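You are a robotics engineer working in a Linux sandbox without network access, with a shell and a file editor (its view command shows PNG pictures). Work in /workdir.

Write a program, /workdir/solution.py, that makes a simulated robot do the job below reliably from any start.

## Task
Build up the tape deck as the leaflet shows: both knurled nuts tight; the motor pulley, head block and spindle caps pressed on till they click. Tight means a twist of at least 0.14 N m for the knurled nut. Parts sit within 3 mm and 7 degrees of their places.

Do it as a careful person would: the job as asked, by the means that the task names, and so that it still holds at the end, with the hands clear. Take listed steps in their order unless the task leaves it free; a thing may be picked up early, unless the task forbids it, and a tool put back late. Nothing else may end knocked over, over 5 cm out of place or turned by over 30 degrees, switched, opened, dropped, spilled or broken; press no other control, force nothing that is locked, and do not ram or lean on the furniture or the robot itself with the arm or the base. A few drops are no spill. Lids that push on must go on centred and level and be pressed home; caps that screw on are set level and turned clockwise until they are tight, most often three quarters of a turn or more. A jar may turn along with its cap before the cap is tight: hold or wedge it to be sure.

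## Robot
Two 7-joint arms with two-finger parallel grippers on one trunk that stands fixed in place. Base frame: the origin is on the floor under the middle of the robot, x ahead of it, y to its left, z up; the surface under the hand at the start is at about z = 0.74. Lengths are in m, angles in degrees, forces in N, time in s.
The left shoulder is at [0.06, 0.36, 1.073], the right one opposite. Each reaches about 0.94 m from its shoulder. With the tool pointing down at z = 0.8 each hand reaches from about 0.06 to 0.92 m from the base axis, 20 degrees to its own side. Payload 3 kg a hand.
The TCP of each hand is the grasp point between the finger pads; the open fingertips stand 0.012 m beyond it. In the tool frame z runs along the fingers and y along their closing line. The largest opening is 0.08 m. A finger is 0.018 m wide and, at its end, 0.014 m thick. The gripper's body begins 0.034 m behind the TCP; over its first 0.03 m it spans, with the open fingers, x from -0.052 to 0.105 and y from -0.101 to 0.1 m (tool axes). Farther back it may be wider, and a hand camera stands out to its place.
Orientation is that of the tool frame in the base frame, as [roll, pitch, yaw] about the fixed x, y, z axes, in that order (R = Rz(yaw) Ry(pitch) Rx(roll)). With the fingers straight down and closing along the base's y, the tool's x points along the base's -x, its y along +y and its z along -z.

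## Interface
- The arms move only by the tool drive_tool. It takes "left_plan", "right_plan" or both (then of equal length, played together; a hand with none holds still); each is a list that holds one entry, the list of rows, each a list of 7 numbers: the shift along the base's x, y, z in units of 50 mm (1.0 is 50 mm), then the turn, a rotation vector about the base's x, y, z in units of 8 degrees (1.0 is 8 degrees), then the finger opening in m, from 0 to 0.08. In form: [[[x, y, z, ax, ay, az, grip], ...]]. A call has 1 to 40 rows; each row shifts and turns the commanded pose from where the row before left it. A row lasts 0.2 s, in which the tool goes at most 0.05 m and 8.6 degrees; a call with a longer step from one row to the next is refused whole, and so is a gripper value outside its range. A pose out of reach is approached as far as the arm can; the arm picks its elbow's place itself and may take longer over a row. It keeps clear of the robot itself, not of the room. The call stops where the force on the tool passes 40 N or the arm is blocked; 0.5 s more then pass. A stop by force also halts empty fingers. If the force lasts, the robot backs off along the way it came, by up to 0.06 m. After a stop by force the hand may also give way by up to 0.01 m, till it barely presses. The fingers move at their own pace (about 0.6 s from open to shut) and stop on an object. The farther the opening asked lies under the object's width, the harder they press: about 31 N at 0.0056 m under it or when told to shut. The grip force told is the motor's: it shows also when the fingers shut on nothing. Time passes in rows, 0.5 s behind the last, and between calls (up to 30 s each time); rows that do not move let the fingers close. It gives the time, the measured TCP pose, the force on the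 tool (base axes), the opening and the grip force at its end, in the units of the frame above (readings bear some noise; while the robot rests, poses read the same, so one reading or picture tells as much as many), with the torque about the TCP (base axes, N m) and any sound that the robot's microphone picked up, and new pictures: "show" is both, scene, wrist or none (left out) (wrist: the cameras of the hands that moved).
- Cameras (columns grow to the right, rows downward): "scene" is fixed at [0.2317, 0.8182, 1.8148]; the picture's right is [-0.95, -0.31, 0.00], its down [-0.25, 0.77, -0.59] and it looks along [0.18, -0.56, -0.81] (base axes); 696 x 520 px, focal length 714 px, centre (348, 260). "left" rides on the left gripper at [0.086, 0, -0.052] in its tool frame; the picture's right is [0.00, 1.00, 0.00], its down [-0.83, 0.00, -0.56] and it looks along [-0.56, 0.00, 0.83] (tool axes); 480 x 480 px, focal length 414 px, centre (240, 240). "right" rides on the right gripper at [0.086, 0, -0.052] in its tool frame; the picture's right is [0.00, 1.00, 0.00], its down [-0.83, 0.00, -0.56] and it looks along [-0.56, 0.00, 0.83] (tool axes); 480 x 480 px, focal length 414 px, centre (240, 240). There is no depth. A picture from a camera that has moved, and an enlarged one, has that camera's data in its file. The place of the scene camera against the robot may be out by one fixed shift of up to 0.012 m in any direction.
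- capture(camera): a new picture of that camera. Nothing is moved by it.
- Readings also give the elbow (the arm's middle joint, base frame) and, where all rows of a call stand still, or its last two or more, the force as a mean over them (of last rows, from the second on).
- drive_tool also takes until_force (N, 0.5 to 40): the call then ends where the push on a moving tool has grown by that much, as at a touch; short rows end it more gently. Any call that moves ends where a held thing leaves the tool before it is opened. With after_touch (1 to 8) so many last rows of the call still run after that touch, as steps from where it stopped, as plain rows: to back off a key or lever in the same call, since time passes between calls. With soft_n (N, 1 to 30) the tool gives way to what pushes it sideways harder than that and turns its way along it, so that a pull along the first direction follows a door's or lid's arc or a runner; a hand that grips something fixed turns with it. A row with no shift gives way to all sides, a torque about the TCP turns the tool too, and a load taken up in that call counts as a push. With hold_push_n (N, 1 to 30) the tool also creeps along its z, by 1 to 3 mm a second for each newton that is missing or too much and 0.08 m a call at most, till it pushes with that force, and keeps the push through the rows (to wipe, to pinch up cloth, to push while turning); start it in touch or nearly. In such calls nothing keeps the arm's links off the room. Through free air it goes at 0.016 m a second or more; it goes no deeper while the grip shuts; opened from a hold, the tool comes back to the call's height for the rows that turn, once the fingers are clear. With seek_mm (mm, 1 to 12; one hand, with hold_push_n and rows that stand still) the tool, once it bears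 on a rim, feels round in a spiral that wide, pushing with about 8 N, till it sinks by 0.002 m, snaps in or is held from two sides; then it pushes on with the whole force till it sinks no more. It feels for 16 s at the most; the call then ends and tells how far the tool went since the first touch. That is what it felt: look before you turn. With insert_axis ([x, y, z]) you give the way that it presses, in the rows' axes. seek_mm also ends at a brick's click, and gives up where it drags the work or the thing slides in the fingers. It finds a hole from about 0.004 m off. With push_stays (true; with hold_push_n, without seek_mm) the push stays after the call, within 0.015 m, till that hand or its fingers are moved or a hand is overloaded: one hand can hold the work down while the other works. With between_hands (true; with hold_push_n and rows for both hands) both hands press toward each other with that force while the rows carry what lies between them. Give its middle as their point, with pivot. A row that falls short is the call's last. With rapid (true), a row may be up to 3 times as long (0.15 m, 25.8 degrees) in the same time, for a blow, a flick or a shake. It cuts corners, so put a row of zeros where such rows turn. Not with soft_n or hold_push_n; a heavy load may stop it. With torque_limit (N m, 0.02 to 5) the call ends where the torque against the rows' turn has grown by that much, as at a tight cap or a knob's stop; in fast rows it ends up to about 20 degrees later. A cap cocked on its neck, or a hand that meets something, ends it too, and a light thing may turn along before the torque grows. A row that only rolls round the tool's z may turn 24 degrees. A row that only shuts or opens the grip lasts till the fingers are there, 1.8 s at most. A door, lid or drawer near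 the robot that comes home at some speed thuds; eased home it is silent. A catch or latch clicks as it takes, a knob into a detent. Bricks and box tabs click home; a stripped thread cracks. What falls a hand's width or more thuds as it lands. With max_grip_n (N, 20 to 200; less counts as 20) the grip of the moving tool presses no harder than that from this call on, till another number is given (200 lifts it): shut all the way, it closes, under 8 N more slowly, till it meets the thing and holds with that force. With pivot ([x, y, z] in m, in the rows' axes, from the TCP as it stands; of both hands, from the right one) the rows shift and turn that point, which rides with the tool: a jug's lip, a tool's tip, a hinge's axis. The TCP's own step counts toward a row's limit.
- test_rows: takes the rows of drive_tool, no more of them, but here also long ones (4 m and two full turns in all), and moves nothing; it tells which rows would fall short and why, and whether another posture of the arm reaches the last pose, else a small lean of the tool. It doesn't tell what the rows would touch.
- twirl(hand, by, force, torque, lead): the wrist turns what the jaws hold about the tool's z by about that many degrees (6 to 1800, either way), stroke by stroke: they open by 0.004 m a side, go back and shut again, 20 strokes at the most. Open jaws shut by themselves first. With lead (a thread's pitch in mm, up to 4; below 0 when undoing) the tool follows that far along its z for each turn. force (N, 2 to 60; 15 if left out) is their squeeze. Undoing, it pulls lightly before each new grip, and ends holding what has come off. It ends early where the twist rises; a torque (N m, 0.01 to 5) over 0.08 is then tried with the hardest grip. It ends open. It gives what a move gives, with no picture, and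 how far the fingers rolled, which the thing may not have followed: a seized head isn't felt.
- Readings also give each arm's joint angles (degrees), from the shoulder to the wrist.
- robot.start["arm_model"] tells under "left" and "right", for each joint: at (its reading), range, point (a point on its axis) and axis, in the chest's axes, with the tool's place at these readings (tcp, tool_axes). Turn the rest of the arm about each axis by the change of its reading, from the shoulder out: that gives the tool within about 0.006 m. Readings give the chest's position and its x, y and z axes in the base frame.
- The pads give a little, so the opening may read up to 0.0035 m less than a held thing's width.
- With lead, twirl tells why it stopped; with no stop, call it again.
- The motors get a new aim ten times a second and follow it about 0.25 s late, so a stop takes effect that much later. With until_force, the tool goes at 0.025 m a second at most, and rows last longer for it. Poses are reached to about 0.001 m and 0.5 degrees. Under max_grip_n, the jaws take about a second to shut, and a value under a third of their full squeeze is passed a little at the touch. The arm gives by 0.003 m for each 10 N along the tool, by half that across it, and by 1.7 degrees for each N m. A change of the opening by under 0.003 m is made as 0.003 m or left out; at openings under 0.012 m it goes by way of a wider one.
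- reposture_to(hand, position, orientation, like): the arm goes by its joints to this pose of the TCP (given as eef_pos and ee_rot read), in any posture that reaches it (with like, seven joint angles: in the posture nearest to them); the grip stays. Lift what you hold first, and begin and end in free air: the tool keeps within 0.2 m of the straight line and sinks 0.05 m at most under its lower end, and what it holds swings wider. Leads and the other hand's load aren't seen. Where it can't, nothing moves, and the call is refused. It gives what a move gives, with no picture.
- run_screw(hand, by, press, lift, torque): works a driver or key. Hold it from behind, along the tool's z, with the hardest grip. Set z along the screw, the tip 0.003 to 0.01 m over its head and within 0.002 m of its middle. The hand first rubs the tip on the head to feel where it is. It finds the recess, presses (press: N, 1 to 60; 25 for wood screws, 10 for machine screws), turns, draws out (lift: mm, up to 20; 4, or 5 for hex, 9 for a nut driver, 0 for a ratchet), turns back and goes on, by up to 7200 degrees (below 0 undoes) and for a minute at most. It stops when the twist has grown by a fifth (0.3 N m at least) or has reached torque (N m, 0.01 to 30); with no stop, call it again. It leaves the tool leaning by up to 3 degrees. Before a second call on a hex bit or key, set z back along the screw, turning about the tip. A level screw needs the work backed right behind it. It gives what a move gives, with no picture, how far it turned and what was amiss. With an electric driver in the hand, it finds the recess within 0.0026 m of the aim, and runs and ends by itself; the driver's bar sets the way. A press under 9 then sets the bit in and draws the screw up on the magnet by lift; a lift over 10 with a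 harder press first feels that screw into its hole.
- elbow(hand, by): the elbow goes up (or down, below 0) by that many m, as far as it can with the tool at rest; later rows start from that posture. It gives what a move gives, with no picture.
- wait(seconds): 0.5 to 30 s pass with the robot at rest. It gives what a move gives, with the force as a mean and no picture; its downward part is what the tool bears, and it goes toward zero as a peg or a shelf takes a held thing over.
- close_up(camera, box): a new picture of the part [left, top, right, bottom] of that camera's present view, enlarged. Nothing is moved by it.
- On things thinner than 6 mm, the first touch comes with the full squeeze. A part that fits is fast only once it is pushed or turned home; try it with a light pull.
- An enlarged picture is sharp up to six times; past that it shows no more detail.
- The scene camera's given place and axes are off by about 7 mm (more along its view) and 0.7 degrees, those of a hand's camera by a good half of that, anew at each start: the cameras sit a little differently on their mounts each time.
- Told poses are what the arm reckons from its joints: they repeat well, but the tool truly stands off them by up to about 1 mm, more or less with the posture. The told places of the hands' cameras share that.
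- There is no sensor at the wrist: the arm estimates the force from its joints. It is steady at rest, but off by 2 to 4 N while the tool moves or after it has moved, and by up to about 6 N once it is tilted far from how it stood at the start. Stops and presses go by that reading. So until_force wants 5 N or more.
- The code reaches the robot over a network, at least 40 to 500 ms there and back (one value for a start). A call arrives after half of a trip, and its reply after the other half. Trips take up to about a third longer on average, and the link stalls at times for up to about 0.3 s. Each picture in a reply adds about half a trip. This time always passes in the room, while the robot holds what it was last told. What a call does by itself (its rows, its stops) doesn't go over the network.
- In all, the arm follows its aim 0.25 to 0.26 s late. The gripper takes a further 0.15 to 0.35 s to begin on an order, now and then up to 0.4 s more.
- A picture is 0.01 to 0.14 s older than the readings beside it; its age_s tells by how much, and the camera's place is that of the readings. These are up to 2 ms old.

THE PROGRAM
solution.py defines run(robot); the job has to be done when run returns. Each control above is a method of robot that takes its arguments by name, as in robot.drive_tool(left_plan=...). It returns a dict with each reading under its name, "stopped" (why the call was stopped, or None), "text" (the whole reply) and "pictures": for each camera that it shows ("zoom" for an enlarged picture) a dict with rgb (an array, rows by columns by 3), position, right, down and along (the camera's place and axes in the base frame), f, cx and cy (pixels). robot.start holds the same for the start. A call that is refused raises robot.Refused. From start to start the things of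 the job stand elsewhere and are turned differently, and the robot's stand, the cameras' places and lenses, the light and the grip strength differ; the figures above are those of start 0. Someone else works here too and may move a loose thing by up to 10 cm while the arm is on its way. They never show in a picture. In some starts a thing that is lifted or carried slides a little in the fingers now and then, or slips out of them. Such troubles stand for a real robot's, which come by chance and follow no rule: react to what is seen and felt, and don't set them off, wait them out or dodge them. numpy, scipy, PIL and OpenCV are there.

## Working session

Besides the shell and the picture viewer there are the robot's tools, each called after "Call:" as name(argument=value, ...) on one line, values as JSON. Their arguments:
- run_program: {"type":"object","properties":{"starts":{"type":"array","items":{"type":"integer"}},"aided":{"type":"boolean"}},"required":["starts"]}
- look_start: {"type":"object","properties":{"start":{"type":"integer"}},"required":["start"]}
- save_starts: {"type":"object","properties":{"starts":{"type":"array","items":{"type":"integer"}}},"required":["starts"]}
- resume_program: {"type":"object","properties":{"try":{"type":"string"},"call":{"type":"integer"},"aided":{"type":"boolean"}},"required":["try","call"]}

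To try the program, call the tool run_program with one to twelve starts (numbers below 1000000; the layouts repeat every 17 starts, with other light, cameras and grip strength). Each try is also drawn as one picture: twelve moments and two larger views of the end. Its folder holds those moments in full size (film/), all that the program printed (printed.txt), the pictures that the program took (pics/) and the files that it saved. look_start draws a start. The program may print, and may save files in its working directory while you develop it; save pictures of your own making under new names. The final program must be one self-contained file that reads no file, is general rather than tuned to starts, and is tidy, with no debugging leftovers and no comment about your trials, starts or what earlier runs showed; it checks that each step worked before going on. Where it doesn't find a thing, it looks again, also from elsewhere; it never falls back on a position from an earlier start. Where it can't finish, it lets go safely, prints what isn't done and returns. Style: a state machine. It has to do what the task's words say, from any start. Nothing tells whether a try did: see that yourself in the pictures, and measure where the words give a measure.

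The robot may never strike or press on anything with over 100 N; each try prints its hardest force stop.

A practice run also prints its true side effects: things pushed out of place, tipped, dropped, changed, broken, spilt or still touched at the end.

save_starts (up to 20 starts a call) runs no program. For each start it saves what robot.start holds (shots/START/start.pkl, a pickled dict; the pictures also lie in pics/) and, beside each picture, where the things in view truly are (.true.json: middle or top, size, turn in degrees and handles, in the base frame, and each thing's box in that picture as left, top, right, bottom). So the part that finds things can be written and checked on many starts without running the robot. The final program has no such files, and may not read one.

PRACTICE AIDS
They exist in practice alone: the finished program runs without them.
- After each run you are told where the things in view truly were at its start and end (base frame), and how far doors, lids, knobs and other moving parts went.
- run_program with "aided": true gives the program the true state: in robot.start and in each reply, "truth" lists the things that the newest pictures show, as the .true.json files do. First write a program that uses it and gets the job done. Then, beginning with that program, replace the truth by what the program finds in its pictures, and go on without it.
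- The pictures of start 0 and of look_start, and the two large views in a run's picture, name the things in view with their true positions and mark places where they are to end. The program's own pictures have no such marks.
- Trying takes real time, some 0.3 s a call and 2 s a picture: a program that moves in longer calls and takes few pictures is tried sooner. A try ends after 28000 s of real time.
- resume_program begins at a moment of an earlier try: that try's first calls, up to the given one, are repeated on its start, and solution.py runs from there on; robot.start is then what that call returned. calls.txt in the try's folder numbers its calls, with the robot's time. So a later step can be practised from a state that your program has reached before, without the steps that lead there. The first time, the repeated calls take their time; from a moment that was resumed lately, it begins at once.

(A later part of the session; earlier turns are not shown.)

```bash
cd /workdir && sed -n 1374,1396p solution.py; sed -n 2330,2436p solution.py; grep -n "NUT_TWIST" solution.py | head -3; for s in 160 161 162 163 164 165 166 167 168 169; do cmp solution.py runs/041_start$s/solution.py && echo -n "ok "; done
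```

```text
            raise Setback("the fingers did not shut on the part as meant")
        self.loaded = True

    def press(self):
        """Pushes along the fingers, ever harder, till it clicks, and eases off."""
        for force in (16, 23, 30):
            if not self.clicked:
                self.drive([self.aim] * 6, hold_push_n=force)
        if not self.clicked:
            self.drive([shifted(self.aim, -2 * MM * Z)] * 3)
        self.drive([self.aim] * 4, hold_push_n=2)

    def twirl(self, angle):
        """Turns the nut between the fingers on by up to that many degrees. Tells whether its twist rose."""
        reply = self.robot.twirl(hand=self.hand, by=min(angle, 1800), force=NUT_SQUEEZE, torque=NUT_TWIST,
                                 lead=NUT_PITCH / MM)
        stopped, self.aim = self.take_in(reply), self.measured
        if stopped and "twist" not in stopped:
            raise Setback(f"the nut does not turn: {stopped}")
        return bool(stopped)

    def wring(self, width):
        """Turns the nut on till it slips in the fingers, whose squeeze thus sets the twist."""
    def check(self):
        """Sees whether the part is on its seat, and how far down."""
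        arm, seat = self.arm, self.seat
        deck = self.sight_seat([(seat.kind.shape, shifted(self.bench.seat_pose(seat), seat.rest / 2 * Z))])
        view = arm.look_at(apply(self.target, seat.kind.middle), seat.kind.radius + 12 * MM)
        seen = max((locate(seat.kind, shifted(self.target, height * Z), [view], [(self.bench.assembly, deck)], ON_PINS)
                    for height in {0.0, seat.rest / 2, seat.rest}), key=lambda sighting: sighting.support)
        self.proud = seen.pose[2, 3] - self.target[2, 3]
        self.fastened |= seat.clicks and arm.clicked
        if not seen.sure:
            self.placing = None
            raise Surprise(f"the {seat.kind.name} is not on its seat")
        down = self.proud < (IN_PLACE if self.tries < 2 else TOLERANCE)
        if not down:
            self.twists = 0
        if not down or (seat.clicks or seat.screws) and not self.fastened:
            return State.TIGHTEN if seat.screws else State.PUSH
        if self.part in self.bench.loose:
            self.bench.loose.remove(self.part)
        self.todo.pop(0)
        self.bench.build_up([seat for seat in SEATS if seat not in self.todo])
        self.begin_seat()
        return State.SURVEY if self.stale and self.todo else State.CHOOSE

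    def over_seat(self, height):
        """The upright tool pose, turned as the hand is now, with the TCP so far above the part's top."""
        yaw = split_rotation(self.arm.aim[:3, :3])[1]
        return frame(tool_rotation(yaw), self.target[:3, 3] + (self.proud + self.seat.kind.height + height) * Z)

    def push(self):
        """Presses a part that is not yet home with the shut fingertips."""
        self.tries += 1
        if self.tries > PUSHES:
            return State.LEAVE
        arm, tool = self.arm, self.over_seat(12 * MM)
        arm.clicked = False
        arm.set_fingers(0.0)
        arm.settle(shifted(tool, 5 * MM * Z), MM)
        arm.feel_down(tool[2, 3], MM)
        arm.press()
        self.confirm(arm.clicked or self.fastened or not self.seat.clicks, PUSHES, "no click was heard")
        arm.lift(tool[2, 3] + HOVER)
        arm.set_fingers(self.placing.opening)
        return State.CHECK

    def tighten(self):
        """Takes the nut anew and turns it on. It is tight once its twist has risen in two such grips."""
        self.tries += 1
        if self.tries > TWIRLS:
            return State.LEAVE
        arm, tool, opening = self.arm, self.over_seat(3 * MM), 2 * NUT.radius + 12 * MM
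        arm.set_fingers(opening)
        arm.settle(shifted(tool, 13 * MM * Z), 0.65 * MM)
        if arm.feel_down(tool[2, 3]) > 2.5 * MM:
            raise Setback("the fingers do not get round the nut")
        self.twists += arm.twirl(360 * (max(self.proud, 0) / NUT_PITCH + 1.5))
        self.confirm(self.twists > 1, TWIRLS, "it was not felt to be tight")
        if self.fastened:
            arm.wring(2 * NUT.radius)
        self.let_go(opening, HOVER + 10 * MM)
        return State.CHECK

    def review(self):
        """Looks over the finished deck; what is not on its seat is to be done again."""
        views = self.views_from(self.arm, self.around_deck(self.arm, 0.3))
        self.todo = self.bench.empty_seats(views)
        if not self.todo or self.reviewed:
            return State.LEAVE
        self.reviewed = True
        self.bench.build_up([seat for seat in SEATS if seat not in self.todo])
        return State.SURVEY

    def recover(self):
        """Gets the hand clear and goes on from what is known."""
        arm = self.arm
        if not arm.loaded:
            self.grasp = None
            arm.set_fingers(min(max(arm.grip, arm.opening + 6 * MM), OPEN))
        if self.placing is not None and not arm.loaded:
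            arm.lift(self.placing.tool[2, 3] + HOVER + 10 * MM)
            return State.CHECK
        self.placing = None
        arm.lift(TRAVEL_HEIGHTS[0])
        if arm.loaded:
            return State.SET_DOWN if self.stale or self.setbacks % 3 == 0 else State.FIT
        return State.SURVEY if self.stale or self.part is None else State.INSPECT

    def leave(self):
        """Lets go of whatever is held, takes the hands away and tells what is not done."""
        steps = [self.set_down] * self.arm.loaded + [
            partial(arm.park, self.bench.space()) for arm in self.arms]
        for step in steps:
            try:
                step()
            except (Setback, self.robot.Refused) as trouble:
                print(f"leave: {trouble}")
        if self.todo:
            print("Not done:", ", ".join(seat.kind.name for seat in self.todo))
        if self.doubts:
            print("In doubt:", "; ".join(self.doubts))
        if not self.todo and not self.doubts:
            print("The tape deck is built up.")
        return State.END


def run(robot):
    Job(robot).run()
1143:NUT_TWIST = 0.18        # N m, with a margin over what is asked
1388:        reply = self.robot.twirl(hand=self.hand, by=min(angle, 1800), force=NUT_SQUEEZE, torque=NUT_TWIST,
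1401:                   torque_limit=2.5 * NUT_TWIST)
ok ok ok ok ok ok ok ok ok ok 
```

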